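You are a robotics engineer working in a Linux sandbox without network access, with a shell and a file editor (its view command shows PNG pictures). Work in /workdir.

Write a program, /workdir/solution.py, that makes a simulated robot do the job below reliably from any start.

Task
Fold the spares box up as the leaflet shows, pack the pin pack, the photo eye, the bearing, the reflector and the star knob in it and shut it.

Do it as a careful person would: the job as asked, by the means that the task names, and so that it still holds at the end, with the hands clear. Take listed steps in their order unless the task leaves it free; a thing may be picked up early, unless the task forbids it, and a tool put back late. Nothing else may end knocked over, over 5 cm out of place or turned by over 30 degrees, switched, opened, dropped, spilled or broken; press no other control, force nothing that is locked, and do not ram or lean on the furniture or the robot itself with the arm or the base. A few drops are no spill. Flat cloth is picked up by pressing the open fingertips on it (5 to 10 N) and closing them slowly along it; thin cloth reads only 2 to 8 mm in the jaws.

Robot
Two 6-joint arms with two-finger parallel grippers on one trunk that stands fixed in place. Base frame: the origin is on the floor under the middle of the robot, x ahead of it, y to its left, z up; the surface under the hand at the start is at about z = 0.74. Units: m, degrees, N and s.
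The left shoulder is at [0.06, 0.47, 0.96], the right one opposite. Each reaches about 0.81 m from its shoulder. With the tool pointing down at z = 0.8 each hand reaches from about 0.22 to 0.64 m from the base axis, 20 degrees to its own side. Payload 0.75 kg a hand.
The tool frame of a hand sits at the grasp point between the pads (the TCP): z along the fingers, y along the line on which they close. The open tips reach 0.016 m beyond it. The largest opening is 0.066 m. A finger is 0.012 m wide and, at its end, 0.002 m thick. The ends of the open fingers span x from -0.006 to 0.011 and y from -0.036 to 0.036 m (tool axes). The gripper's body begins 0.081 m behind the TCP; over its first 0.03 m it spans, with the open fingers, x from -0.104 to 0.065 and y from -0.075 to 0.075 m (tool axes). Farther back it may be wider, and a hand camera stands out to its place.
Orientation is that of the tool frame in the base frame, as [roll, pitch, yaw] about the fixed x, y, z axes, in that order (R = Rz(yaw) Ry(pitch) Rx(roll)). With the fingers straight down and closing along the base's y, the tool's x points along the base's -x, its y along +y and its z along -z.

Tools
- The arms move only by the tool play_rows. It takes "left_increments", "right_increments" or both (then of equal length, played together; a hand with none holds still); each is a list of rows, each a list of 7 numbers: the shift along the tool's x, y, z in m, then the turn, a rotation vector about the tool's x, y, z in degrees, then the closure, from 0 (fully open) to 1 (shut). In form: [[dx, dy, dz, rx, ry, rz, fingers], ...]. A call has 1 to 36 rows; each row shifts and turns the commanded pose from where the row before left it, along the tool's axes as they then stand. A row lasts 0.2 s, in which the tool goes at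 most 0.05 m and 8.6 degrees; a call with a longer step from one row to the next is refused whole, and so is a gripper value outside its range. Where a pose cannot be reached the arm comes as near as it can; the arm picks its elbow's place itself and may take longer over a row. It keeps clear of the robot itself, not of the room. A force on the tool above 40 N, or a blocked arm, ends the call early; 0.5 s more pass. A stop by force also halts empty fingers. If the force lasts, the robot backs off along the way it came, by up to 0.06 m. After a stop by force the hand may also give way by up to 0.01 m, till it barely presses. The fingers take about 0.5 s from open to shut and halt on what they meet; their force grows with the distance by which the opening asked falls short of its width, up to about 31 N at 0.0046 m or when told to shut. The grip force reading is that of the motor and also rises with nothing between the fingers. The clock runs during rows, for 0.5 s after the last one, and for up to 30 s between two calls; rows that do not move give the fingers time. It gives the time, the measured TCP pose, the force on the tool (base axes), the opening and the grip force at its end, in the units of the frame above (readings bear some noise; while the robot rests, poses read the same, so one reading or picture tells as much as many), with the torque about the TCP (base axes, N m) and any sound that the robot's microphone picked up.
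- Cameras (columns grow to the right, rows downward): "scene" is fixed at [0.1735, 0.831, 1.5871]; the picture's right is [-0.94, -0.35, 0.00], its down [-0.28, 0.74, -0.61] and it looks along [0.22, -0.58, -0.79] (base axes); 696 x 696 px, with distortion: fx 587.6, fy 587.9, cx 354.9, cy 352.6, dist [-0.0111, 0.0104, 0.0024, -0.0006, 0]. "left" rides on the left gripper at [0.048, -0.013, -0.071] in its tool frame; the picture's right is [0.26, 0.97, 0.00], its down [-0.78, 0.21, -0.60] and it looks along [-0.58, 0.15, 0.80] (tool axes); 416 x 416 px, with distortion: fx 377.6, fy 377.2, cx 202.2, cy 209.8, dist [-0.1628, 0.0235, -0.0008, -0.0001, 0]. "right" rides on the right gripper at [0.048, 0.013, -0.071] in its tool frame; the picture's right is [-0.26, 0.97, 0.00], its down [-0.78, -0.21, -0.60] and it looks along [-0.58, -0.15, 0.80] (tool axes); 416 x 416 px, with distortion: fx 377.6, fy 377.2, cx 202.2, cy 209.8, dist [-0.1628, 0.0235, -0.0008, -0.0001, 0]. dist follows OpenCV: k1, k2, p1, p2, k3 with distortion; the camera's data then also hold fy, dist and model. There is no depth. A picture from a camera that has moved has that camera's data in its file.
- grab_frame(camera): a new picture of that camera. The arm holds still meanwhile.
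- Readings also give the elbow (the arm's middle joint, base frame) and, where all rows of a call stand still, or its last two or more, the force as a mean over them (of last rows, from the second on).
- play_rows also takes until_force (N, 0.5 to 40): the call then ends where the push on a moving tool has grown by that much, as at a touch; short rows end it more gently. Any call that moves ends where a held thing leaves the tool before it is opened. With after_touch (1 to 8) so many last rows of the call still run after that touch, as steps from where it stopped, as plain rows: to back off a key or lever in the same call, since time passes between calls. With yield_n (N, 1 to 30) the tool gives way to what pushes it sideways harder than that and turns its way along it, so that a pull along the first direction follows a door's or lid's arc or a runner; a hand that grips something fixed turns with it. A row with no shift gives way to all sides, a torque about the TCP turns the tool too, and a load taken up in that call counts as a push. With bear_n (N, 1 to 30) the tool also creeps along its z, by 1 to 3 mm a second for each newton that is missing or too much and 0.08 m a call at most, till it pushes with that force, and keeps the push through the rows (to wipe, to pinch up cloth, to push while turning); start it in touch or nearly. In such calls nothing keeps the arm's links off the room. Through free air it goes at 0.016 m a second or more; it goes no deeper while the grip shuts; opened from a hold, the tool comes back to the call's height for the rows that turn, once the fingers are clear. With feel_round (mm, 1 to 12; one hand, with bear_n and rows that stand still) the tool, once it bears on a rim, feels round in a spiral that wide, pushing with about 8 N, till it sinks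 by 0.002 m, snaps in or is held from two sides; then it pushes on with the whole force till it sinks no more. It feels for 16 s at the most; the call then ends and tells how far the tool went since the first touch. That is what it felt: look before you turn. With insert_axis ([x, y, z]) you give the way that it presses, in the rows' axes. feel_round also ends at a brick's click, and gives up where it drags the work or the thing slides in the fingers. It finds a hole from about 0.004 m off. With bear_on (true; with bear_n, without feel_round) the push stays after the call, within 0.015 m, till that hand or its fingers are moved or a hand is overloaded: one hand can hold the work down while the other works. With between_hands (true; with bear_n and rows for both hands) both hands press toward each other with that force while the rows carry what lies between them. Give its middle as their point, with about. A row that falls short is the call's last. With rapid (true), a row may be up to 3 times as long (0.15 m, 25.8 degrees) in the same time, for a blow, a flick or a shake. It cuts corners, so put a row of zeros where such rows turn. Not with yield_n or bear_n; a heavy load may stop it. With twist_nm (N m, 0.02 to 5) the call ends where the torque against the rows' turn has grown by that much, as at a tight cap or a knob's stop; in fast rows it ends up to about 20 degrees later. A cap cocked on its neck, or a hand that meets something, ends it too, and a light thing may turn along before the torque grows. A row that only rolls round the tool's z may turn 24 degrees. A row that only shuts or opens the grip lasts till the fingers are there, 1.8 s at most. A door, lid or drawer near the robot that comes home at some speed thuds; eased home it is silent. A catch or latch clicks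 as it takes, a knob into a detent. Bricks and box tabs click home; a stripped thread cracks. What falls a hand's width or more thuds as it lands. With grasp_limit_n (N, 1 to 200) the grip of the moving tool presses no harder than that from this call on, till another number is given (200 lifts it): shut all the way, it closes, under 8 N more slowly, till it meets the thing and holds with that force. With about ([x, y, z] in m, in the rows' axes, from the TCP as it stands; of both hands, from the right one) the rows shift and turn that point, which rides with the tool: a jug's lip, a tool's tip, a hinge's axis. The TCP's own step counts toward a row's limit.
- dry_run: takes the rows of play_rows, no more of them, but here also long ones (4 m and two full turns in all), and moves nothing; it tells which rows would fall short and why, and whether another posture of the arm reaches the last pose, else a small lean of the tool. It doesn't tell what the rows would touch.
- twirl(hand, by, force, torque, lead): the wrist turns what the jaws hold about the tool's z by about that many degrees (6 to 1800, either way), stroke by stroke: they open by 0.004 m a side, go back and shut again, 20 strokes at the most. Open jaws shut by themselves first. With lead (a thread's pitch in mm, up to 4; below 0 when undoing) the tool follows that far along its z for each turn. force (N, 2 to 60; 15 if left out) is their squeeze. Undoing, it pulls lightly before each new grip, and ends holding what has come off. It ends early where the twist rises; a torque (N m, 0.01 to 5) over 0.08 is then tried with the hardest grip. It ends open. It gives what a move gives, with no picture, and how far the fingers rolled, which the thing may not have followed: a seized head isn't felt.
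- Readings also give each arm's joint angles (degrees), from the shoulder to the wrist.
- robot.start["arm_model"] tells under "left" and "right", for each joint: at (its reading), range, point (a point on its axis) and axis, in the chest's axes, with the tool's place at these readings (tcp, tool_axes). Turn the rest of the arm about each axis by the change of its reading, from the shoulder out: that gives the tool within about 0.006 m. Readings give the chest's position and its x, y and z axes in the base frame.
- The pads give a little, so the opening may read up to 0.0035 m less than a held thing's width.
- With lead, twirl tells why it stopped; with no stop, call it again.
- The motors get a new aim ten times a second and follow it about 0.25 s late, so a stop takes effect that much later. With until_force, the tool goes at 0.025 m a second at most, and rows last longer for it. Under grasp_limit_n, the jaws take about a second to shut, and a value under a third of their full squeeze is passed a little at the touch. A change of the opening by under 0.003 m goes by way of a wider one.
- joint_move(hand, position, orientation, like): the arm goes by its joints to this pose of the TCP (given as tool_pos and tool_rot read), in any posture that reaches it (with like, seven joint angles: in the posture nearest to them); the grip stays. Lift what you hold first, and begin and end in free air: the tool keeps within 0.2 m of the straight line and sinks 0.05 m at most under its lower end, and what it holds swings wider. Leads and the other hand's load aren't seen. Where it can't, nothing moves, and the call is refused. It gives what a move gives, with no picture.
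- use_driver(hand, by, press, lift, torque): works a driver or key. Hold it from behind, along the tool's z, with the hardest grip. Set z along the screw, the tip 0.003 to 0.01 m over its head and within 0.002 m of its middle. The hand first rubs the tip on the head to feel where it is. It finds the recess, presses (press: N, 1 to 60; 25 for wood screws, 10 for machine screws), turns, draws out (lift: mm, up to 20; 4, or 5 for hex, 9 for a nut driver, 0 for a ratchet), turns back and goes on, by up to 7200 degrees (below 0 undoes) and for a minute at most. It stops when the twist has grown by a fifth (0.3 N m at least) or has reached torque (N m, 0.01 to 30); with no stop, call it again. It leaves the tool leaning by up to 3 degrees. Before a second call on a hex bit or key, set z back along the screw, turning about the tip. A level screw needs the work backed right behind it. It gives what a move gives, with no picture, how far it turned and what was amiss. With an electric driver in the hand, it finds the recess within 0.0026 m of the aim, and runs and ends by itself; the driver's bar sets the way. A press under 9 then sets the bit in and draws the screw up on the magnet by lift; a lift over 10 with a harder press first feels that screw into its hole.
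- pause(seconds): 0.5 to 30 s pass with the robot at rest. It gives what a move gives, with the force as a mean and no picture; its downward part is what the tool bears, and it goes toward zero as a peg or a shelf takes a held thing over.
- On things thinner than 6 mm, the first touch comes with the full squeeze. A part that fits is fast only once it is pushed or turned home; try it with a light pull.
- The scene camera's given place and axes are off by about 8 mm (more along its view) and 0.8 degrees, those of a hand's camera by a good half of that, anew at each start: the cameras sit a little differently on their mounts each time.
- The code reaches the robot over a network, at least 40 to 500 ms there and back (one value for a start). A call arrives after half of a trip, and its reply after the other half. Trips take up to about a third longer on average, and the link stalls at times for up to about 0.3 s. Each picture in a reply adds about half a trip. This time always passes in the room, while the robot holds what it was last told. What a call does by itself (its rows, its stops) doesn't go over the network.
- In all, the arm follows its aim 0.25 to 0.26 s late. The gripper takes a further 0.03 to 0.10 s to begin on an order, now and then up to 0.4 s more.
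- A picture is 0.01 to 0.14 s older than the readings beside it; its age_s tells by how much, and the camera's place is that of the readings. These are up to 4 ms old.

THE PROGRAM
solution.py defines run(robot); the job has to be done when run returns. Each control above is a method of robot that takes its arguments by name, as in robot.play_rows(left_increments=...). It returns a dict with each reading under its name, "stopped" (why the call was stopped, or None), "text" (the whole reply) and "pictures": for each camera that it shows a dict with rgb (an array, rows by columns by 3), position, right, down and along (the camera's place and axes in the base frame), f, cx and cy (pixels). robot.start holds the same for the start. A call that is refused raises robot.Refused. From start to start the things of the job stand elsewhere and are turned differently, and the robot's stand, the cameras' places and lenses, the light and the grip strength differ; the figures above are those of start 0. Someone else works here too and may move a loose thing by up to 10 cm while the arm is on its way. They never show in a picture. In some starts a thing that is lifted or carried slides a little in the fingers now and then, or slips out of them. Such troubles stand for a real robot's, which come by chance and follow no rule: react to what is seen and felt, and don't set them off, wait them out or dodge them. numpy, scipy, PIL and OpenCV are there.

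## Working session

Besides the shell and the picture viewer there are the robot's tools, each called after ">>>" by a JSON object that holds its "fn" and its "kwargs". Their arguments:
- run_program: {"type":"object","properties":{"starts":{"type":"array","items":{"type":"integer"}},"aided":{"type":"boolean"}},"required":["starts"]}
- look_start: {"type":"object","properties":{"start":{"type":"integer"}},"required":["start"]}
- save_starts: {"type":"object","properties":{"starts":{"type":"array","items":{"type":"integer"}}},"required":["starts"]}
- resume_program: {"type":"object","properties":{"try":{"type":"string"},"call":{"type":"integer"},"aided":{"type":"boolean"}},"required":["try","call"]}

Start 0 reads:
time: 0.0
left_tool_pos: [0.4097, 0.3809, 0.9677]
left_tool_rot: [179.7, -1.0, 179.9]
left_contact_force: [-0.7, 0.1, -0.6]
left_wrist_torque: [0.0, 0.0, -0.02]
left_opening: 0.066
left_finger_force: 0.1
left_joint angles: [14.3, 3.6, 0.0, 103.5, 0.0, 74.0, 14.2]
left_elbow: [0.1362, 0.4508, 1.256]
right_tool_pos: [0.2859, -0.034, 1.0434]
right_tool_rot: [-179.0, -0.6, -179.5]
right_contact_force: [-1.2, -0.4, 0.0]
right_wrist_torque: [0.06, 0.02, 0.02]
right_opening: 0.066
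right_finger_force: 0.0
right_joint angles: [62.6, 29.6, 0.0, 50.6, 0.1, 101.1, 62.1]
right_elbow: [0.152, -0.2929, 1.1921]
chest position: [0.0001, -0.0, 0.9601]
chest axes: [[1.0, 0.0, 0.0], [0.0, 1.0, 0.0], [0.0, 0.0, 1.0]]
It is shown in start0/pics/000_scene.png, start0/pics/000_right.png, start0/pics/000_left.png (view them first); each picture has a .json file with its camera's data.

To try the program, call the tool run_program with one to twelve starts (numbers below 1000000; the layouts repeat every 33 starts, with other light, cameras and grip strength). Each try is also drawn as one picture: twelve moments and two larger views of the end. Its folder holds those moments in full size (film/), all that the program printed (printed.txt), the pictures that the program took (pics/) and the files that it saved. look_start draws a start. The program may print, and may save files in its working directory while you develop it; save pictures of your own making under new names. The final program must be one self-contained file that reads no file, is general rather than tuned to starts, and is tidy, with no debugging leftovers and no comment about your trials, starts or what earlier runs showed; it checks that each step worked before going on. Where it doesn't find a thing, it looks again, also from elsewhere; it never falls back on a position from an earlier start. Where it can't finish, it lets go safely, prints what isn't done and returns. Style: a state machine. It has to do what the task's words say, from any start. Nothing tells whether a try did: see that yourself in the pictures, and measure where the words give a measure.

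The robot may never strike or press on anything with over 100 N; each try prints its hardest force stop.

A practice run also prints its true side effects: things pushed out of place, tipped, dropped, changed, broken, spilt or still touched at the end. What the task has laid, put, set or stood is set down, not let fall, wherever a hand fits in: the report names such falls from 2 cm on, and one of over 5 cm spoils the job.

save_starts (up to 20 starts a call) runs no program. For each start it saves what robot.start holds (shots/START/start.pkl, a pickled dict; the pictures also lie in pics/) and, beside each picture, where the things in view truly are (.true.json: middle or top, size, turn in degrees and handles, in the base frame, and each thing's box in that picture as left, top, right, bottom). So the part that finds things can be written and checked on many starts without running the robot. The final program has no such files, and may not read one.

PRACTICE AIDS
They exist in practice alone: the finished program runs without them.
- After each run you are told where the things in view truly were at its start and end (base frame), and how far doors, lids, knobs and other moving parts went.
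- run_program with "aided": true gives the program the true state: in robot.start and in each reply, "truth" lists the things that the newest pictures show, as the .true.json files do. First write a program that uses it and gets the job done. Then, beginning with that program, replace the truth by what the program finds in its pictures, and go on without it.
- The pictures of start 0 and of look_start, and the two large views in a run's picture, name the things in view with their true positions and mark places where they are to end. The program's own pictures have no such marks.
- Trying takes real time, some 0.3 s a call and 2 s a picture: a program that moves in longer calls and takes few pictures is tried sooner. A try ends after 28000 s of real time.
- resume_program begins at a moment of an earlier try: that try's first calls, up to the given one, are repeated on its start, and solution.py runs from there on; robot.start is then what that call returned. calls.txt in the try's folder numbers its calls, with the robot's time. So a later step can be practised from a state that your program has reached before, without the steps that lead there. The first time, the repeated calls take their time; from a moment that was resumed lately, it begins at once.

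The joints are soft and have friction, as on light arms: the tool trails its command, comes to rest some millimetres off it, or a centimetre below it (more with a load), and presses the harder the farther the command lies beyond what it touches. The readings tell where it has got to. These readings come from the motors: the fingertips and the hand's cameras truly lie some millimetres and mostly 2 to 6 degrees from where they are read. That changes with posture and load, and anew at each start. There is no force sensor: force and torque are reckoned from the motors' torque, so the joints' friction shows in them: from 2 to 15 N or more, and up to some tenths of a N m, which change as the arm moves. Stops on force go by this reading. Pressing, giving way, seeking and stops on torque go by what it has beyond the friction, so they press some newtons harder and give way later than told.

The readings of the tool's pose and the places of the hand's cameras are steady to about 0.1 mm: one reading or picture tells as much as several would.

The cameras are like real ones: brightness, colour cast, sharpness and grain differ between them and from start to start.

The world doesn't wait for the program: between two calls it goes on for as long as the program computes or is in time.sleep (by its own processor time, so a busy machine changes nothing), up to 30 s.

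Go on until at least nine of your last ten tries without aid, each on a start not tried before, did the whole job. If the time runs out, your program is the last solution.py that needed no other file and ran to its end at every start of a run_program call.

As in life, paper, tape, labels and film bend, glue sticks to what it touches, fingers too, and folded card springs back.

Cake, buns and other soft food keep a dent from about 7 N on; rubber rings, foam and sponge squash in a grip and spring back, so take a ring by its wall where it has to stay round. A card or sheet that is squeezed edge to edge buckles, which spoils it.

```bash
cd /workdir; ls -laR . | head -60; cat start0/pics/*.json | head -150; nproc; python3 -V
```

```text
.:
total 16
drwxr-xr-x  4 agent agent 4096 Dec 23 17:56 .
drwxr-xr-x 22 root  root  4096 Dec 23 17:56 ..
drwxr-xr-x  2 agent agent 4096 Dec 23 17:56 pics
drwxr-xr-x  3 agent agent 4096 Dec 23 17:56 start0

./pics:
total 8
drwxr-xr-x 2 agent agent 4096 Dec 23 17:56 .
drwxr-xr-x 4 agent agent 4096 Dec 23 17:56 ..

./start0:
total 12
drwxr-xr-x 3 agent agent 4096 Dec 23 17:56 .
drwxr-xr-x 4 agent agent 4096 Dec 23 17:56 ..
drwxr-xr-x 2 agent agent 4096 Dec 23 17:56 pics

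./start0/pics:
total 1156
drwxr-xr-x 2 agent agent   4096 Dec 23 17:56 .
drwxr-xr-x 3 agent agent   4096 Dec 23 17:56 ..
-rw-r--r-- 1 agent agent    277 Jan  1  1970 000_left.json
-rw-r--r-- 1 agent agent 211787 Jan  1  1970 000_left.png
-rw-r--r-- 1 agent agent    281 Jan  1  1970 000_right.json
-rw-r--r-- 1 agent agent 202663 Jan  1  1970 000_right.png
-rw-r--r-- 1 agent agent    276 Jan  1  1970 000_scene.json
-rw-r--r-- 1 agent agent 742702 Jan  1  1970 000_scene.png
{"position": [0.3634, 0.3681, 1.0392], "right": [-0.2551, 0.9669, 0.0091], "down": [0.7867, 0.2021, 0.5834], "along": [0.5622, 0.156, -0.8122], "f": 377.6, "cx": 202.2, "cy": 209.8, "fy": 377.2, "dist": [-0.1628, 0.0235, -0.0008, -0.0001, 0], "model": "radial", "age_s": 0.047}{"position": [0.2378, -0.0202, 1.1145], "right": [0.2468, 0.9689, -0.0209], "down": [0.7835, -0.1869, 0.5926], "along": [0.5703, -0.1626, -0.8052], "f": 377.6, "cx": 202.2, "cy": 209.8, "fy": 377.2, "dist": [-0.1628, 0.0235, -0.0008, -0.0001, 0], "model": "radial", "age_s": 0.037}{"position": [0.1735, 0.831, 1.5871], "right": [-0.9362, -0.3514, 0.0], "down": [-0.2771, 0.7385, -0.6147], "along": [0.216, -0.5755, -0.7888], "f": 587.6, "cx": 354.9, "cy": 352.6, "fy": 587.9, "dist": [-0.0111, 0.0104, 0.0024, -0.0006, 0], "model": "radial", "age_s": 0.086}2
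Python 3.13.15
```

View /workdir/start0/pics/000_scene.png

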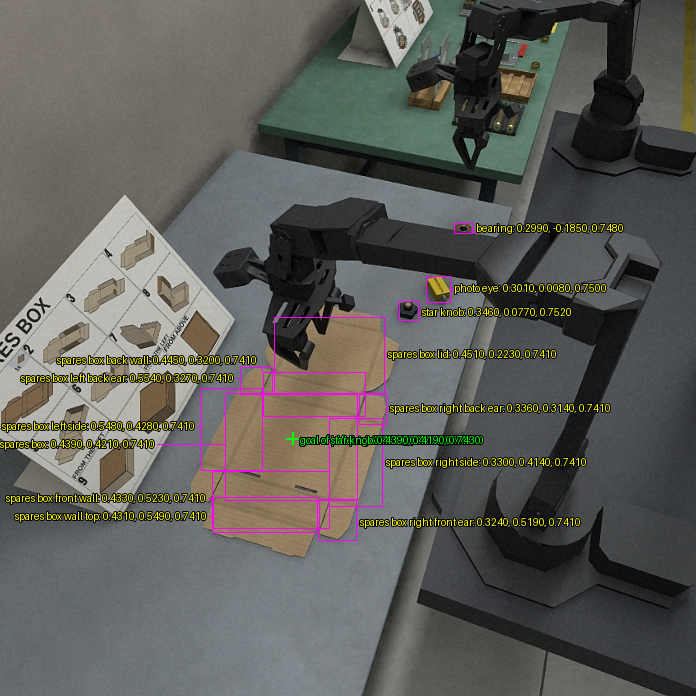

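View /workdir/start0/pics/000_right.png

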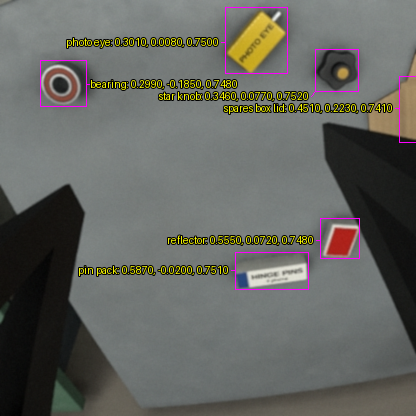

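View /workdir/start0/pics/000_left.png

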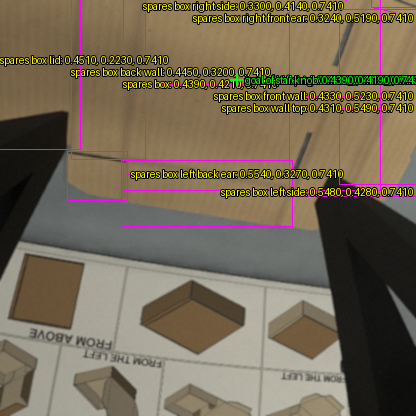

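>>> {"fn": "save_starts", "kwargs": {"starts": [0,1,2,3,4,5,6,7,8,9,10,11,12,13,14,15,16,17,18,19]}}

```text
shots/0: start.pkl, pics/000_scene.true.json, pics/000_right.true.json, pics/000_left.true.json
shots/1: start.pkl, pics/000_scene.true.json, pics/000_right.true.json, pics/000_left.true.json
shots/2: start.pkl, pics/000_scene.true.json, pics/000_right.true.json, pics/000_left.true.json
shots/3: start.pkl, pics/000_scene.true.json, pics/000_right.true.json, pics/000_left.true.json
shots/4: start.pkl, pics/000_scene.true.json, pics/000_right.true.json, pics/000_left.true.json
shots/5: start.pkl, pics/000_scene.true.json, pics/000_right.true.json, pics/000_left.true.json
shots/6: start.pkl, pics/000_scene.true.json, pics/000_right.true.json, pics/000_left.true.json
shots/7: start.pkl, pics/000_scene.true.json, pics/000_right.true.json, pics/000_left.true.json
shots/8: start.pkl, pics/000_scene.true.json, pics/000_right.true.json, pics/000_left.true.json
shots/9: start.pkl, pics/000_scene.true.json, pics/000_right.true.json, pics/000_left.true.json
shots/10: start.pkl, pics/000_scene.true.json, pics/000_right.true.json, pics/000_left.true.json
shots/11: start.pkl, pics/000_scene.true.json, pics/000_right.true.json, pics/000_left.true.json
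shots/12: start.pkl, pics/000_scene.true.json, pics/000_right.true.json, pics/000_left.true.json
shots/13: start.pkl, pics/000_scene.true.json, pics/000_right.true.json, pics/000_left.true.json
shots/14: start.pkl, pics/000_scene.true.json, pics/000_right.true.json, pics/000_left.true.json
shots/15: start.pkl, pics/000_scene.true.json, pics/000_right.true.json, pics/000_left.true.json
shots/16: start.pkl, pics/000_scene.true.json, pics/000_right.true.json, pics/000_left.true.json
shots/17: start.pkl, pics/000_scene.true.json, pics/000_right.true.json, pics/000_left.true.json
shots/18: start.pkl, pics/000_scene.true.json, pics/000_right.true.json, pics/000_left.true.json
shots/19: start.pkl, pics/000_scene.true.json, pics/000_right.true.json, pics/000_left.true.json
```

>>> {"fn": "look_start", "kwargs": {"start": 1}}

```text
time: 0.0
left_tool_pos: [0.4376, 0.3483, 1.0579]
left_tool_rot: [179.7, -1.1, 179.9]
left_contact_force: [0.9, 0.0, 0.4]
left_wrist_torque: [-0.01, -0.02, 0.01]
left_opening: 0.066
left_finger_force: 0.1
left_joint angles: [17.9, 8.0, 0.0, 80.3, 0.0, 92.9, 17.7]
left_elbow: [0.156, 0.4389, 1.2491]
right_tool_pos: [0.288, -0.0023, 1.0611]
right_tool_rot: [-178.8, -0.6, -179.5]
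right_contact_force: [1.0, 1.8, 0.6]
right_wrist_torque: [-0.06, 0.03, 0.02]
right_opening: 0.066
right_finger_force: 0.1
right_joint angles: [64.0, 45.9, 0.0, 17.4, 0.0, 118.0, 63.5]
right_elbow: [0.1731, -0.2391, 1.1262]
chest position: [-0.0001, -0.0, 0.9599]
chest axes: [[1.0, 0.0, 0.0], [0.0, 1.0, 0.0], [0.0, 0.0, 1.0]]
pictures: runs/002_start1/pics/000_scene.png, runs/002_start1/pics/000_right.png, runs/002_start1/pics/000_left.png
```

```bash
cd /workdir; ls -R shots/0 runs; for f in shots/0/pics/*.true.json; do echo $f; python3 -c "
import json,sys
d=json.load(open('$f'))
print(type(d))
for t in (d if isinstance(d,list) else d.items()): print(t)
"; done; python3 -c "
import pickle
d=pickle.load(open('shots/0/start.pkl','rb'))
for k,v in d.items():
    if k=='pictures':
        for c,p in v.items(): print(c,{a:(b if a!='rgb' else b.shape) for a,b in p.items()})
    else: print(k,':',v)
"
```

```text
runs:
002_start1

runs/002_start1:
pics

runs/002_start1/pics:
000_left.json
000_left.png
000_right.json
000_right.png
000_scene.json
000_scene.png

shots/0:
pics
start.pkl

shots/0/pics:
000_left.json
000_left.png
000_left.true.json
000_right.json
000_right.png
000_right.true.json
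000_scene.json
000_scene.png
000_scene.true.json
shots/0/pics/000_left.true.json
<class 'dict'>
('time_s', 0.0)
('things', [{'name': 'spares box', 'centre': [0.439, 0.421, 0.741], 'size': [0.173, 0.158, 0.003], 'yaw': -176.0, 'tilt': 0, 'foot_top_z': [0.74, 0.743], 'box': [123, -17, 380, 190]}, {'name': 'pin pack', 'centre': [0.587, -0.02, 0.751], 'size': [0.09, 0.028, 0.022], 'yaw': 88.0, 'tilt': 0, 'foot_top_z': [0.74, 0.762]}, {'name': 'spares box inside', 'top': [0.439, 0.419, 0.743], 'size': [0.146, 0.121], 'yaw': -176.0}, {'name': 'photo eye', 'centre': [0.301, 0.008, 0.75], 'size': [0.058, 0.03, 0.02], 'yaw': 129.0, 'tilt': 0, 'foot_top_z': [0.74, 0.76]}, {'name': 'bearing', 'centre': [0.299, -0.185, 0.748], 'size': [0.04, 0.04, 0.017], 'yaw': -128.0, 'tilt': 0, 'foot_top_z': [0.74, 0.757]}, {'name': 'reflector', 'centre': [0.555, 0.072, 0.748], 'size': [0.05, 0.036, 0.016], 'yaw': -17.0, 'tilt': 0, 'foot_top_z': [0.74, 0.756]}, {'name': 'star knob', 'centre': [0.346, 0.077, 0.752], 'size': [0.037, 0.038, 0.024], 'yaw': -86.0, 'tilt': 0, 'foot_top_z': [0.74, 0.764]}, {'name': 'spares box back wall', 'centre': [0.445, 0.32, 0.741], 'moves': 'turns', 'axis': [-1.0, -0.06, 0.0], 'pivot': [0.444, 0.342, 0.741], 'now': -0.0, 'shut_open': [90.0, 0.0], 'box': [71, -18, 145, 159]}, {'name': 'spares box right side', 'centre': [0.33, 0.414, 0.741], 'moves': 'turns', 'axis': [-0.06, 1.0, 0.0], 'pivot': [0.353, 0.416, 0.741], 'now': 0.0, 'shut_open': [90.0, 0.0], 'box': [350, -13, 367, -7]}, {'name': 'spares box right back ear', 'centre': [0.336, 0.314, 0.741], 'handles': [[0.342, 0.295, 0.741]], 'moves': 'turns', 'axis': [-1.0, -0.06, 0.0], 'pivot': [0.334, 0.339, 0.741], 'now': 0.0, 'shut_open': [90.0, 0.0]}, {'name': 'spares box front wall', 'centre': [0.433, 0.523, 0.741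], 'moves': 'turns', 'axis': [1.0, 0.06, 0.0], 'pivot': [0.434, 0.5, 0.741], 'now': -0.0, 'shut_open': [90.0, 0.0], 'box': [289, -12, 431, 196]}, {'name': 'spares box left side', 'centre': [0.548, 0.428, 0.741], 'moves': 'turns', 'axis': [0.06, -1.0, 0.0], 'pivot': [0.525, 0.426, 0.741], 'now': 0.0, 'shut_open': [90.0, 0.0], 'box': [121, 160, 292, 226]}, {'name': 'spares box left back ear', 'centre': [0.554, 0.327, 0.741], 'handles': [[0.546, 0.307, 0.741]], 'moves': 'turns', 'axis': [-1.0, -0.06, 0.0], 'pivot': [0.553, 0.352, 0.741], 'now': 0.0, 'shut_open': [90.0, 0.0], 'box': [67, 151, 127, 200]}, {'name': 'spares box right front ear', 'centre': [0.324, 0.519, 0.741], 'handles': [[0.327, 0.541, 0.741]], 'moves': 'turns', 'axis': [1.0, 0.06, 0.0], 'pivot': [0.325, 0.49, 0.741], 'now': -0.0, 'shut_open': [90.0, 0.0], 'box': [371, -11, 419, 7]}, {'name': 'spares box lid', 'centre': [0.451, 0.223, 0.741], 'moves': 'turns', 'axis': [-1.0, -0.06, 0.0], 'pivot': [0.446, 0.297, 0.741], 'now': 0.0, 'shut_open': [90.0, 0.0], 'box': [-26, -15, 80, 149]}, {'name': 'spares box wall top', 'centre': [0.431, 0.549, 0.741], 'moves': 'turns', 'axis': [1.0, 0.06, 0.0], 'pivot': [0.431, 0.545, 0.741], 'now': -0.0, 'shut_open': [90.0, 0.0], 'box': [339, 9, 431, 184]}])
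shots/0/pics/000_right.true.json
<class 'dict'>
('time_s', 0.0)
('things', [{'name': 'spares box', 'centre': [0.439, 0.421, 0.741], 'size': [0.173, 0.158, 0.003], 'yaw': -176.0, 'tilt': 0, 'foot_top_z': [0.74, 0.743]}, {'name': 'pin pack', 'centre': [0.587, -0.02, 0.751], 'size': [0.09, 0.028, 0.022], 'yaw': 88.0, 'tilt': 0, 'foot_top_z': [0.74, 0.762], 'box': [235, 252, 308, 289]}, {'name': 'spares box inside', 'top': [0.439, 0.419, 0.743], 'size': [0.146, 0.121], 'yaw': -176.0}, {'name': 'photo eye', 'centre': [0.301, 0.008, 0.75], 'size': [0.058, 0.03, 0.02], 'yaw': 129.0, 'tilt': 0, 'foot_top_z': [0.74, 0.76], 'box': [225, 7, 287, 73]}, {'name': 'bearing', 'centre': [0.299, -0.185, 0.748], 'size': [0.04, 0.04, 0.017], 'yaw': -128.0, 'tilt': 0, 'foot_top_z': [0.74, 0.757], 'box': [40, 60, 86, 106]}, {'name': 'reflector', 'centre': [0.555, 0.072, 0.748], 'size': [0.05, 0.036, 0.016], 'yaw': -17.0, 'tilt': 0, 'foot_top_z': [0.74, 0.756], 'box': [320, 218, 359, 258]}, {'name': 'star knob', 'centre': [0.346, 0.077, 0.752], 'size': [0.037, 0.038, 0.024], 'yaw': -86.0, 'tilt': 0, 'foot_top_z': [0.74, 0.764], 'box': [315, 49, 358, 91]}, {'name': 'spares box back wall', 'centre': [0.445, 0.32, 0.741], 'moves': 'turns', 'axis': [-1.0, -0.06, 0.0], 'pivot': [0.444, 0.342, 0.741], 'now': -0.0, 'shut_open': [90.0, 0.0]}, {'name': 'spares box right side', 'centre': [0.33, 0.414, 0.741], 'moves': 'turns', 'axis': [-0.06, 1.0, 0.0], 'pivot': [0.353, 0.416, 0.741], 'now': 0.0, 'shut_open': [90.0, 0.0]}, {'name': 'spares box right back ear', 'centre': [0.336, 0.314, 0.741], 'handles': [[0.342, 0.295, 0.741]], 'moves': 'turns', 'axis': [-1.0, -0.06, 0.0], 'pivot': [0.334, 0.339, 0.741], 'now': 0.0, 'shut_open': [90.0, 0.0]}, {'name': 'spares box front wall', 'centre': [0.433, 0.523, 0.741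], 'moves': 'turns', 'axis': [1.0, 0.06, 0.0], 'pivot': [0.434, 0.5, 0.741], 'now': -0.0, 'shut_open': [90.0, 0.0]}, {'name': 'spares box left side', 'centre': [0.548, 0.428, 0.741], 'moves': 'turns', 'axis': [0.06, -1.0, 0.0], 'pivot': [0.525, 0.426, 0.741], 'now': 0.0, 'shut_open': [90.0, 0.0]}, {'name': 'spares box left back ear', 'centre': [0.554, 0.327, 0.741], 'handles': [[0.546, 0.307, 0.741]], 'moves': 'turns', 'axis': [-1.0, -0.06, 0.0], 'pivot': [0.553, 0.352, 0.741], 'now': 0.0, 'shut_open': [90.0, 0.0]}, {'name': 'spares box right front ear', 'centre': [0.324, 0.519, 0.741], 'handles': [[0.327, 0.541, 0.741]], 'moves': 'turns', 'axis': [1.0, 0.06, 0.0], 'pivot': [0.325, 0.49, 0.741], 'now': -0.0, 'shut_open': [90.0, 0.0]}, {'name': 'spares box lid', 'centre': [0.451, 0.223, 0.741], 'moves': 'turns', 'axis': [-1.0, -0.06, 0.0], 'pivot': [0.446, 0.297, 0.741], 'now': 0.0, 'shut_open': [90.0, 0.0], 'box': [399, 76, 430, 142]}, {'name': 'spares box wall top', 'centre': [0.431, 0.549, 0.741], 'moves': 'turns', 'axis': [1.0, 0.06, 0.0], 'pivot': [0.431, 0.545, 0.741], 'now': -0.0, 'shut_open': [90.0, 0.0]}])
shots/0/pics/000_scene.true.json
<class 'dict'>
('time_s', 0.0)
('things', [{'name': 'spares box', 'centre': [0.439, 0.421, 0.741], 'size': [0.173, 0.158, 0.003], 'yaw': -176.0, 'tilt': 0, 'foot_top_z': [0.74, 0.743], 'box': [225, 393, 357, 500]}, {'name': 'pin pack', 'centre': [0.587, -0.02, 0.751], 'size': [0.09, 0.028, 0.022], 'yaw': 88.0, 'tilt': 0, 'foot_top_z': [0.74, 0.762]}, {'name': 'spares box inside', 'top': [0.439, 0.419, 0.743], 'size': [0.146, 0.121], 'yaw': -176.0}, {'name': 'photo eye', 'centre': [0.301, 0.008, 0.75], 'size': [0.058, 0.03, 0.02], 'yaw': 129.0, 'tilt': 0, 'foot_top_z': [0.74, 0.76], 'box': [426, 276, 450, 302]}, {'name': 'bearing',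 'centre': [0.299, -0.185, 0.748], 'size': [0.04, 0.04, 0.017], 'yaw': -128.0, 'tilt': 0, 'foot_top_z': [0.74, 0.757], 'box': [454, 223, 472, 233]}, {'name': 'reflector', 'centre': [0.555, 0.072, 0.748], 'size': [0.05, 0.036, 0.016], 'yaw': -17.0, 'tilt': 0, 'foot_top_z': [0.74, 0.756]}, {'name': 'star knob', 'centre': [0.346, 0.077, 0.752], 'size': [0.037, 0.038, 0.024], 'yaw': -86.0, 'tilt': 0, 'foot_top_z': [0.74, 0.764], 'box': [399, 301, 418, 320]}, {'name': 'spares box back wall', 'centre': [0.445, 0.32, 0.741], 'moves': 'turns', 'axis': [-1.0, -0.06, 0.0], 'pivot': [0.444, 0.342, 0.741], 'now': -0.0, 'shut_open': [90.0, 0.0], 'box': [263, 372, 365, 416]}, {'name': 'spares box right side', 'centre': [0.33, 0.414, 0.741], 'moves': 'turns', 'axis': [-0.06, 1.0, 0.0], 'pivot': [0.353, 0.416, 0.741], 'now': 0.0, 'shut_open': [90.0, 0.0], 'box': [329, 418, 382, 506]}, {'name': 'spares box right back ear', 'centre': [0.336, 0.314, 0.741], 'handles': [[0.342, 0.295, 0.741]], 'moves': 'turns', 'axis': [-1.0, -0.06, 0.0], 'pivot': [0.334, 0.339, 0.741], 'now': 0.0, 'shut_open': [90.0, 0.0], 'box': [359, 393, 386, 424]}, {'name': 'spares box front wall', 'centre': [0.433, 0.523, 0.741], 'moves': 'turns', 'axis': [1.0, 0.06, 0.0], 'pivot': [0.434, 0.5, 0.741], 'now': -0.0, 'shut_open': [90.0, 0.0], 'box': [212, 471, 329, 528]}, {'name': 'spares box left side', 'centre': [0.548, 0.428, 0.741], 'moves': 'turns', 'axis': [0.06, -1.0, 0.0], 'pivot': [0.525, 0.426, 0.741], 'now': 0.0, 'shut_open': [90.0, 0.0], 'box': [201, 388, 262, 470]}, {'name': 'spares box left back ear', 'centre': [0.554, 0.327, 0.741], 'handles': [[0.546, 0.307, 0.741]], 'moves': 'turns', 'axis': [-1.0, -0.06, 0.0], 'pivot': [0.553, 0.352, 0.741], 'now': 0.0, 'shut_open': [90.0, 0.0], 'box': [240, 367, 272,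 394]}, {'name': 'spares box right front ear', 'centre': [0.324, 0.519, 0.741], 'handles': [[0.327, 0.541, 0.741]], 'moves': 'turns', 'axis': [1.0, 0.06, 0.0], 'pivot': [0.325, 0.49, 0.741], 'now': -0.0, 'shut_open': [90.0, 0.0], 'box': [319, 499, 356, 540]}, {'name': 'spares box lid', 'centre': [0.451, 0.223, 0.741], 'moves': 'turns', 'axis': [-1.0, -0.06, 0.0], 'pivot': [0.446, 0.297, 0.741], 'now': 0.0, 'shut_open': [90.0, 0.0], 'box': [274, 317, 384, 394]}, {'name': 'spares box wall top', 'centre': [0.431, 0.549, 0.741], 'moves': 'turns', 'axis': [1.0, 0.06, 0.0], 'pivot': [0.431, 0.545, 0.741], 'now': -0.0, 'shut_open': [90.0, 0.0], 'box': [213, 497, 317, 532]}])
stopped : None
text : time: 0.0
left_tool_pos: [0.4097, 0.3809, 0.9677]
left_tool_rot: [179.7, -1.0, 179.9]
left_contact_force: [-0.7, 0.1, -0.6]
left_wrist_torque: [0.0, 0.0, -0.02]
left_opening: 0.066
left_finger_force: 0.1
left_joint angles: [14.3, 3.6, 0.0, 103.5, 0.0, 74.0, 14.2]
left_elbow: [0.1362, 0.4508, 1.256]
right_tool_pos: [0.2859, -0.034, 1.0434]
right_tool_rot: [-179.0, -0.6, -179.5]
right_contact_force: [-1.2, -0.4, 0.0]
right_wrist_torque: [0.06, 0.02, 0.02]
right_opening: 0.066
right_finger_force: 0.0
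right_joint angles: [62.6, 29.6, 0.0, 50.6, 0.1, 101.1, 62.1]
right_elbow: [0.152, -0.2929, 1.1921]
chest position: [0.0001, -0.0, 0.9601]
chest axes: [[1.0, 0.0, 0.0], [0.0, 1.0, 0.0], [0.0, 0.0, 1.0]]
time : 0.0
left_tool_pos : [0.4097, 0.3809, 0.9677]
left_tool_rot : [179.7, -1.0, 179.9]
left_contact_force : [-0.7, 0.1, -0.6]
left_wrist_torque : [0.0, 0.0, -0.02]
left_opening : 0.066
left_finger_force : 0.1
left_joint angles : [14.3, 3.6, 0.0, 103.5, 0.0, 74.0, 14.2]
left_elbow : [0.1362, 0.4508, 1.256]
right_tool_pos : [0.2859, -0.034, 1.0434]
right_tool_rot : [-179.0, -0.6, -179.5]
right_contact_force : [-1.2, -0.4, 0.0]
right_wrist_torque : [0.06, 0.02, 0.02]
right_opening : 0.066
right_finger_force : 0.0
right_joint angles : [62.6, 29.6, 0.0, 50.6, 0.1, 101.1, 62.1]
right_elbow : [0.152, -0.2929, 1.1921]
chest position : [0.0001, -0.0, 0.9601]
chest axes : [[1.0, 0.0, 0.0], [0.0, 1.0, 0.0], [0.0, 0.0, 1.0]]
scene {'position': array([0.1735, 0.831 , 1.5871]), 'right': array([-0.9362, -0.3514,  0.    ]), 'down': array([-0.2771,  0.7385, -0.6147]), 'along': array([ 0.216 , -0.5755, -0.7888]), 'f': 587.6, 'cx': 354.9, 'cy': 352.6, 'fy': 587.9, 'dist': array([-0.0111,  0.0104,  0.0024, -0.0006,  0.    ]), 'model': 'radial', 'age_s': 0.086, 'rgb': (696, 696, 3)}
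right {'position': array([ 0.2378, -0.0202,  1.1145]), 'right': array([ 0.2468,  0.9689, -0.0209]), 'down': array([ 0.7835, -0.1869,  0.5926]), 'along': array([ 0.5703, -0.1626, -0.8052]), 'f': 377.6, 'cx': 202.2, 'cy': 209.8, 'fy': 377.2, 'dist': array([-1.628e-01,  2.350e-02, -8.000e-04, -1.000e-04,  0.000e+00]), 'model': 'radial', 'age_s': 0.037, 'rgb': (416, 416, 3)}
left {'position': array([0.3634, 0.3681, 1.0392]), 'right': array([-0.2551,  0.9669,  0.0091]), 'down': array([0.7867, 0.2021, 0.5834]), 'along': array([ 0.5622,  0.156 , -0.8122]), 'f': 377.6, 'cx': 202.2, 'cy': 209.8, 'fy': 377.2, 'dist': array([-1.628e-01,  2.350e-02, -8.000e-04, -1.000e-04,  0.000e+00]), 'model': 'radial', 'age_s': 0.047, 'rgb': (416, 416, 3)}
arm_model : {'left': {'at': [14.32, 3.56, 0.0, 103.53, -0.03, 74.04, 14.21], 'range': [[-175.0, 175.0], [-104.0, 70.0], [0.0, 0.0], [2.0, 178.0], [-175.0, 175.0], [-105.0, 126.0], [-175.0, 175.0]], 'point': [[0.06, 0.47, -0.048], [0.06, 0.47, 0.0], [0.06, 0.47, 0.0], [0.1357, 0.4507, 0.2957], [0.3209, 0.4034, 0.2369], [0.4135, 0.3798, 0.2075], [0.4115, 0.3803, 0.1028]], 'axis': [[0.0, 0.0, -1.0], [0.2473, 0.9689, 0.0], [0.0, 0.0, 0.0], [0.2473, 0.9689, 0.0], [-0.9261, 0.2364, 0.294], [0.2475, 0.9689, 0.0004], [0.0191, -0.0053, 0.9998]], 'slides': [False, False, False, False, False, False, False], 'tcp': [0.4098, 0.3808, 0.0078], 'tool_axes': [[-0.9998, 0.0011, 0.0183], [0.0012, 1.0, 0.0053], [-0.0183, 0.0053, -0.9998]]}, 'right': {'at': [62.59, 29.57, 0.0, 50.57, 0.06, 101.07, 62.06], 'range': [[-175.0, 175.0], [-104.0, 70.0], [0.0, 0.0], [2.0, 178.0], [-175.0, 175.0], [-105.0, 126.0], [-175.0, 175.0]], 'point': [[0.06, -0.47, -0.0481], [0.06, -0.47, 0.0], [0.06, -0.47, 0.0], [0.152, -0.2926, 0.2315], [0.2427, -0.1177, 0.2658], [0.2881, -0.0302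, 0.2829], [0.287, -0.0321, 0.1782]], 'axis': [[0.0, 0.0, 1.0], [-0.8877, 0.4604, 0.0], [0.0, 0.0, 0.0], [-0.8877, 0.4604, 0.0], [0.4536, 0.8746, 0.1713], [-0.8878, 0.4602, 0.0011], [-0.0106, -0.0182, -0.9998]], 'slides': [False, False, False, False, False, False, False], 'tcp': [0.286, -0.0339, 0.0832], 'tool_axes': [[-0.9999, -0.0085, 0.01], [-0.0087, 0.9998, -0.0181], [-0.0098, -0.0182, -0.9998]]}}
```

View /workdir/runs/002_start1/pics/000_scene.png

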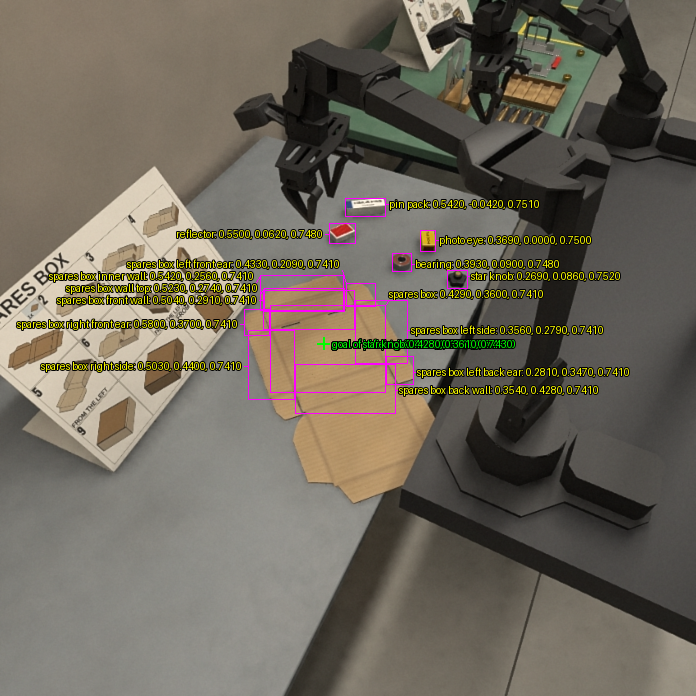

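>>> {"fn": "save_starts", "kwargs": {"starts": [20,21,22,23,24,25,26,27,28,29,30,31,32,33,34,35,36,37,38,39]}}

```text
shots/20: start.pkl, pics/000_scene.true.json, pics/000_right.true.json, pics/000_left.true.json
shots/21: start.pkl, pics/000_scene.true.json, pics/000_right.true.json, pics/000_left.true.json
shots/22: start.pkl, pics/000_scene.true.json, pics/000_right.true.json, pics/000_left.true.json
shots/23: start.pkl, pics/000_scene.true.json, pics/000_right.true.json, pics/000_left.true.json
shots/24: start.pkl, pics/000_scene.true.json, pics/000_right.true.json, pics/000_left.true.json
shots/25: start.pkl, pics/000_scene.true.json, pics/000_right.true.json, pics/000_left.true.json
shots/26: start.pkl, pics/000_scene.true.json, pics/000_right.true.json, pics/000_left.true.json
shots/27: start.pkl, pics/000_scene.true.json, pics/000_right.true.json, pics/000_left.true.json
shots/28: start.pkl, pics/000_scene.true.json, pics/000_right.true.json, pics/000_left.true.json
shots/29: start.pkl, pics/000_scene.true.json, pics/000_right.true.json, pics/000_left.true.json
shots/30: start.pkl, pics/000_scene.true.json, pics/000_right.true.json, pics/000_left.true.json
shots/31: start.pkl, pics/000_scene.true.json, pics/000_right.true.json, pics/000_left.true.json
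shots/32: start.pkl, pics/000_scene.true.json, pics/000_right.true.json, pics/000_left.true.json
shots/33: start.pkl, pics/000_scene.true.json, pics/000_right.true.json, pics/000_left.true.json
shots/34: start.pkl, pics/000_scene.true.json, pics/000_right.true.json, pics/000_left.true.json
shots/35: start.pkl, pics/000_scene.true.json, pics/000_right.true.json, pics/000_left.true.json
shots/36: start.pkl, pics/000_scene.true.json, pics/000_right.true.json, pics/000_left.true.json
shots/37: start.pkl, pics/000_scene.true.json, pics/000_right.true.json, pics/000_left.true.json
shots/38: start.pkl, pics/000_scene.true.json, pics/000_right.true.json, pics/000_left.true.json
shots/39: start.pkl, pics/000_scene.true.json, pics/000_right.true.json, pics/000_left.true.json
```

```bash
cd /workdir; mkdir -p tmp; cat > tmp/survey.py <<'E'
import json,pickle,os
import numpy as np
from PIL import Image, ImageDraw
for s in range(40):
    if not os.path.exists(f'shots/{s}'): continue
    d=json.load(open(f'shots/{s}/pics/000_scene.true.json'))
    st=pickle.load(open(f'shots/{s}/start.pkl','rb'))
    T={t['name']:t for t in d['things']}
    b=T['spares box']
    print(s,b['centre'],b['size'],b['yaw'],'| cam',st['pictures']['scene']['position'], '| L',st['left_tool_pos'], 'sh', st['arm_model']['left']['point'][1], st['chest position'])
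    print('    ',[(n[:4],T[n]['centre'][:2],T[n]['yaw']) for n in ['pin pack','photo eye','bearing','reflector','star knob']])
E
python3 tmp/survey.py
```

```text
0 [0.439, 0.421, 0.741] [0.173, 0.158, 0.003] -176.0 | cam [0.1735 0.831  1.5871] | L [0.4097, 0.3809, 0.9677] sh [0.06, 0.47, 0.0] [0.0001, -0.0, 0.9601]
     [('pin ', [0.587, -0.02], 88.0), ('phot', [0.301, 0.008], 129.0), ('bear', [0.299, -0.185], -128.0), ('refl', [0.555, 0.072], -17.0), ('star', [0.346, 0.077], -86.0)]
1 [0.429, 0.36, 0.741] [0.173, 0.158, 0.003] 48.0 | cam [0.0867 0.9382 1.5563] | L [0.4376, 0.3483, 1.0579] sh [0.06, 0.47, 0.0] [-0.0001, -0.0, 0.9599]
     [('pin ', [0.542, -0.042], -145.0), ('phot', [0.369, 0.0], -64.0), ('bear', [0.393, 0.09], 26.0), ('refl', [0.55, 0.062], -120.0), ('star', [0.269, 0.086], 146.0)]
2 [0.368, 0.387, 0.741] [0.173, 0.158, 0.003] -2.0 | cam [0.1706 0.8832 1.5992] | L [0.4201, 0.3283, 1.0125] sh [0.06, 0.47, 0.0] [-0.0001, -0.0, 0.9599]
     [('pin ', [0.563, -0.045], 57.0), ('phot', [0.362, -0.099], 10.0), ('bear', [0.375, 0.086], 12.0), ('refl', [0.52, 0.165], 9.0), ('star', [0.475, 0.026], 130.0)]
3 [0.397, 0.282, 0.741] [0.173, 0.158, 0.003] -20.0 | cam [0.2312 0.9401 1.4253] | L [0.3167, 0.1583, 1.0673] sh [0.06, 0.47, 0.0] [-0.0002, -0.0001, 0.9601]
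     [('pin ', [0.423, -0.139], -86.0), ('phot', [0.506, -0.06], -136.0), ('bear', [0.578, -0.203], 11.0), ('refl', [0.572, 0.019], -24.0), ('star', [0.427, 0.003], -128.0)]
4 [0.376, 0.266, 0.741] [0.173, 0.158, 0.003] -20.0 | cam [0.15   1.4825 1.8979] | L [0.3217, 0.1473, 1.0438] sh [0.06, 0.47, 0.0] [0.0, 0.0001, 0.9603]
     [('pin ', [0.409, -0.298], 103.0), ('phot', [0.289, 0.007], -153.0), ('bear', [0.549, -0.149], -130.0), ('refl', [0.356, -0.171], -69.0), ('star', [0.423, -0.037], 49.0)]
5 [0.39, 0.252, 0.741] [0.173, 0.158, 0.003] -12.0 | cam [-0.0324 -0.45    1.8748] | L [0.3728, 0.1878, 0.9748] sh [0.06, 0.47, 0.0] [-0.0, -0.0, 0.9601]Traceback (most recent call last):
  File "/workdir/tmp/survey.py", line 11, in <module>
    print('    ',[(n[:4],T[n]['centre'][:2],T[n]['yaw']) for n in ['pin pack','photo eye','bearing','reflector','star knob']])
                         ~^^^
KeyError: 'bearing'
```

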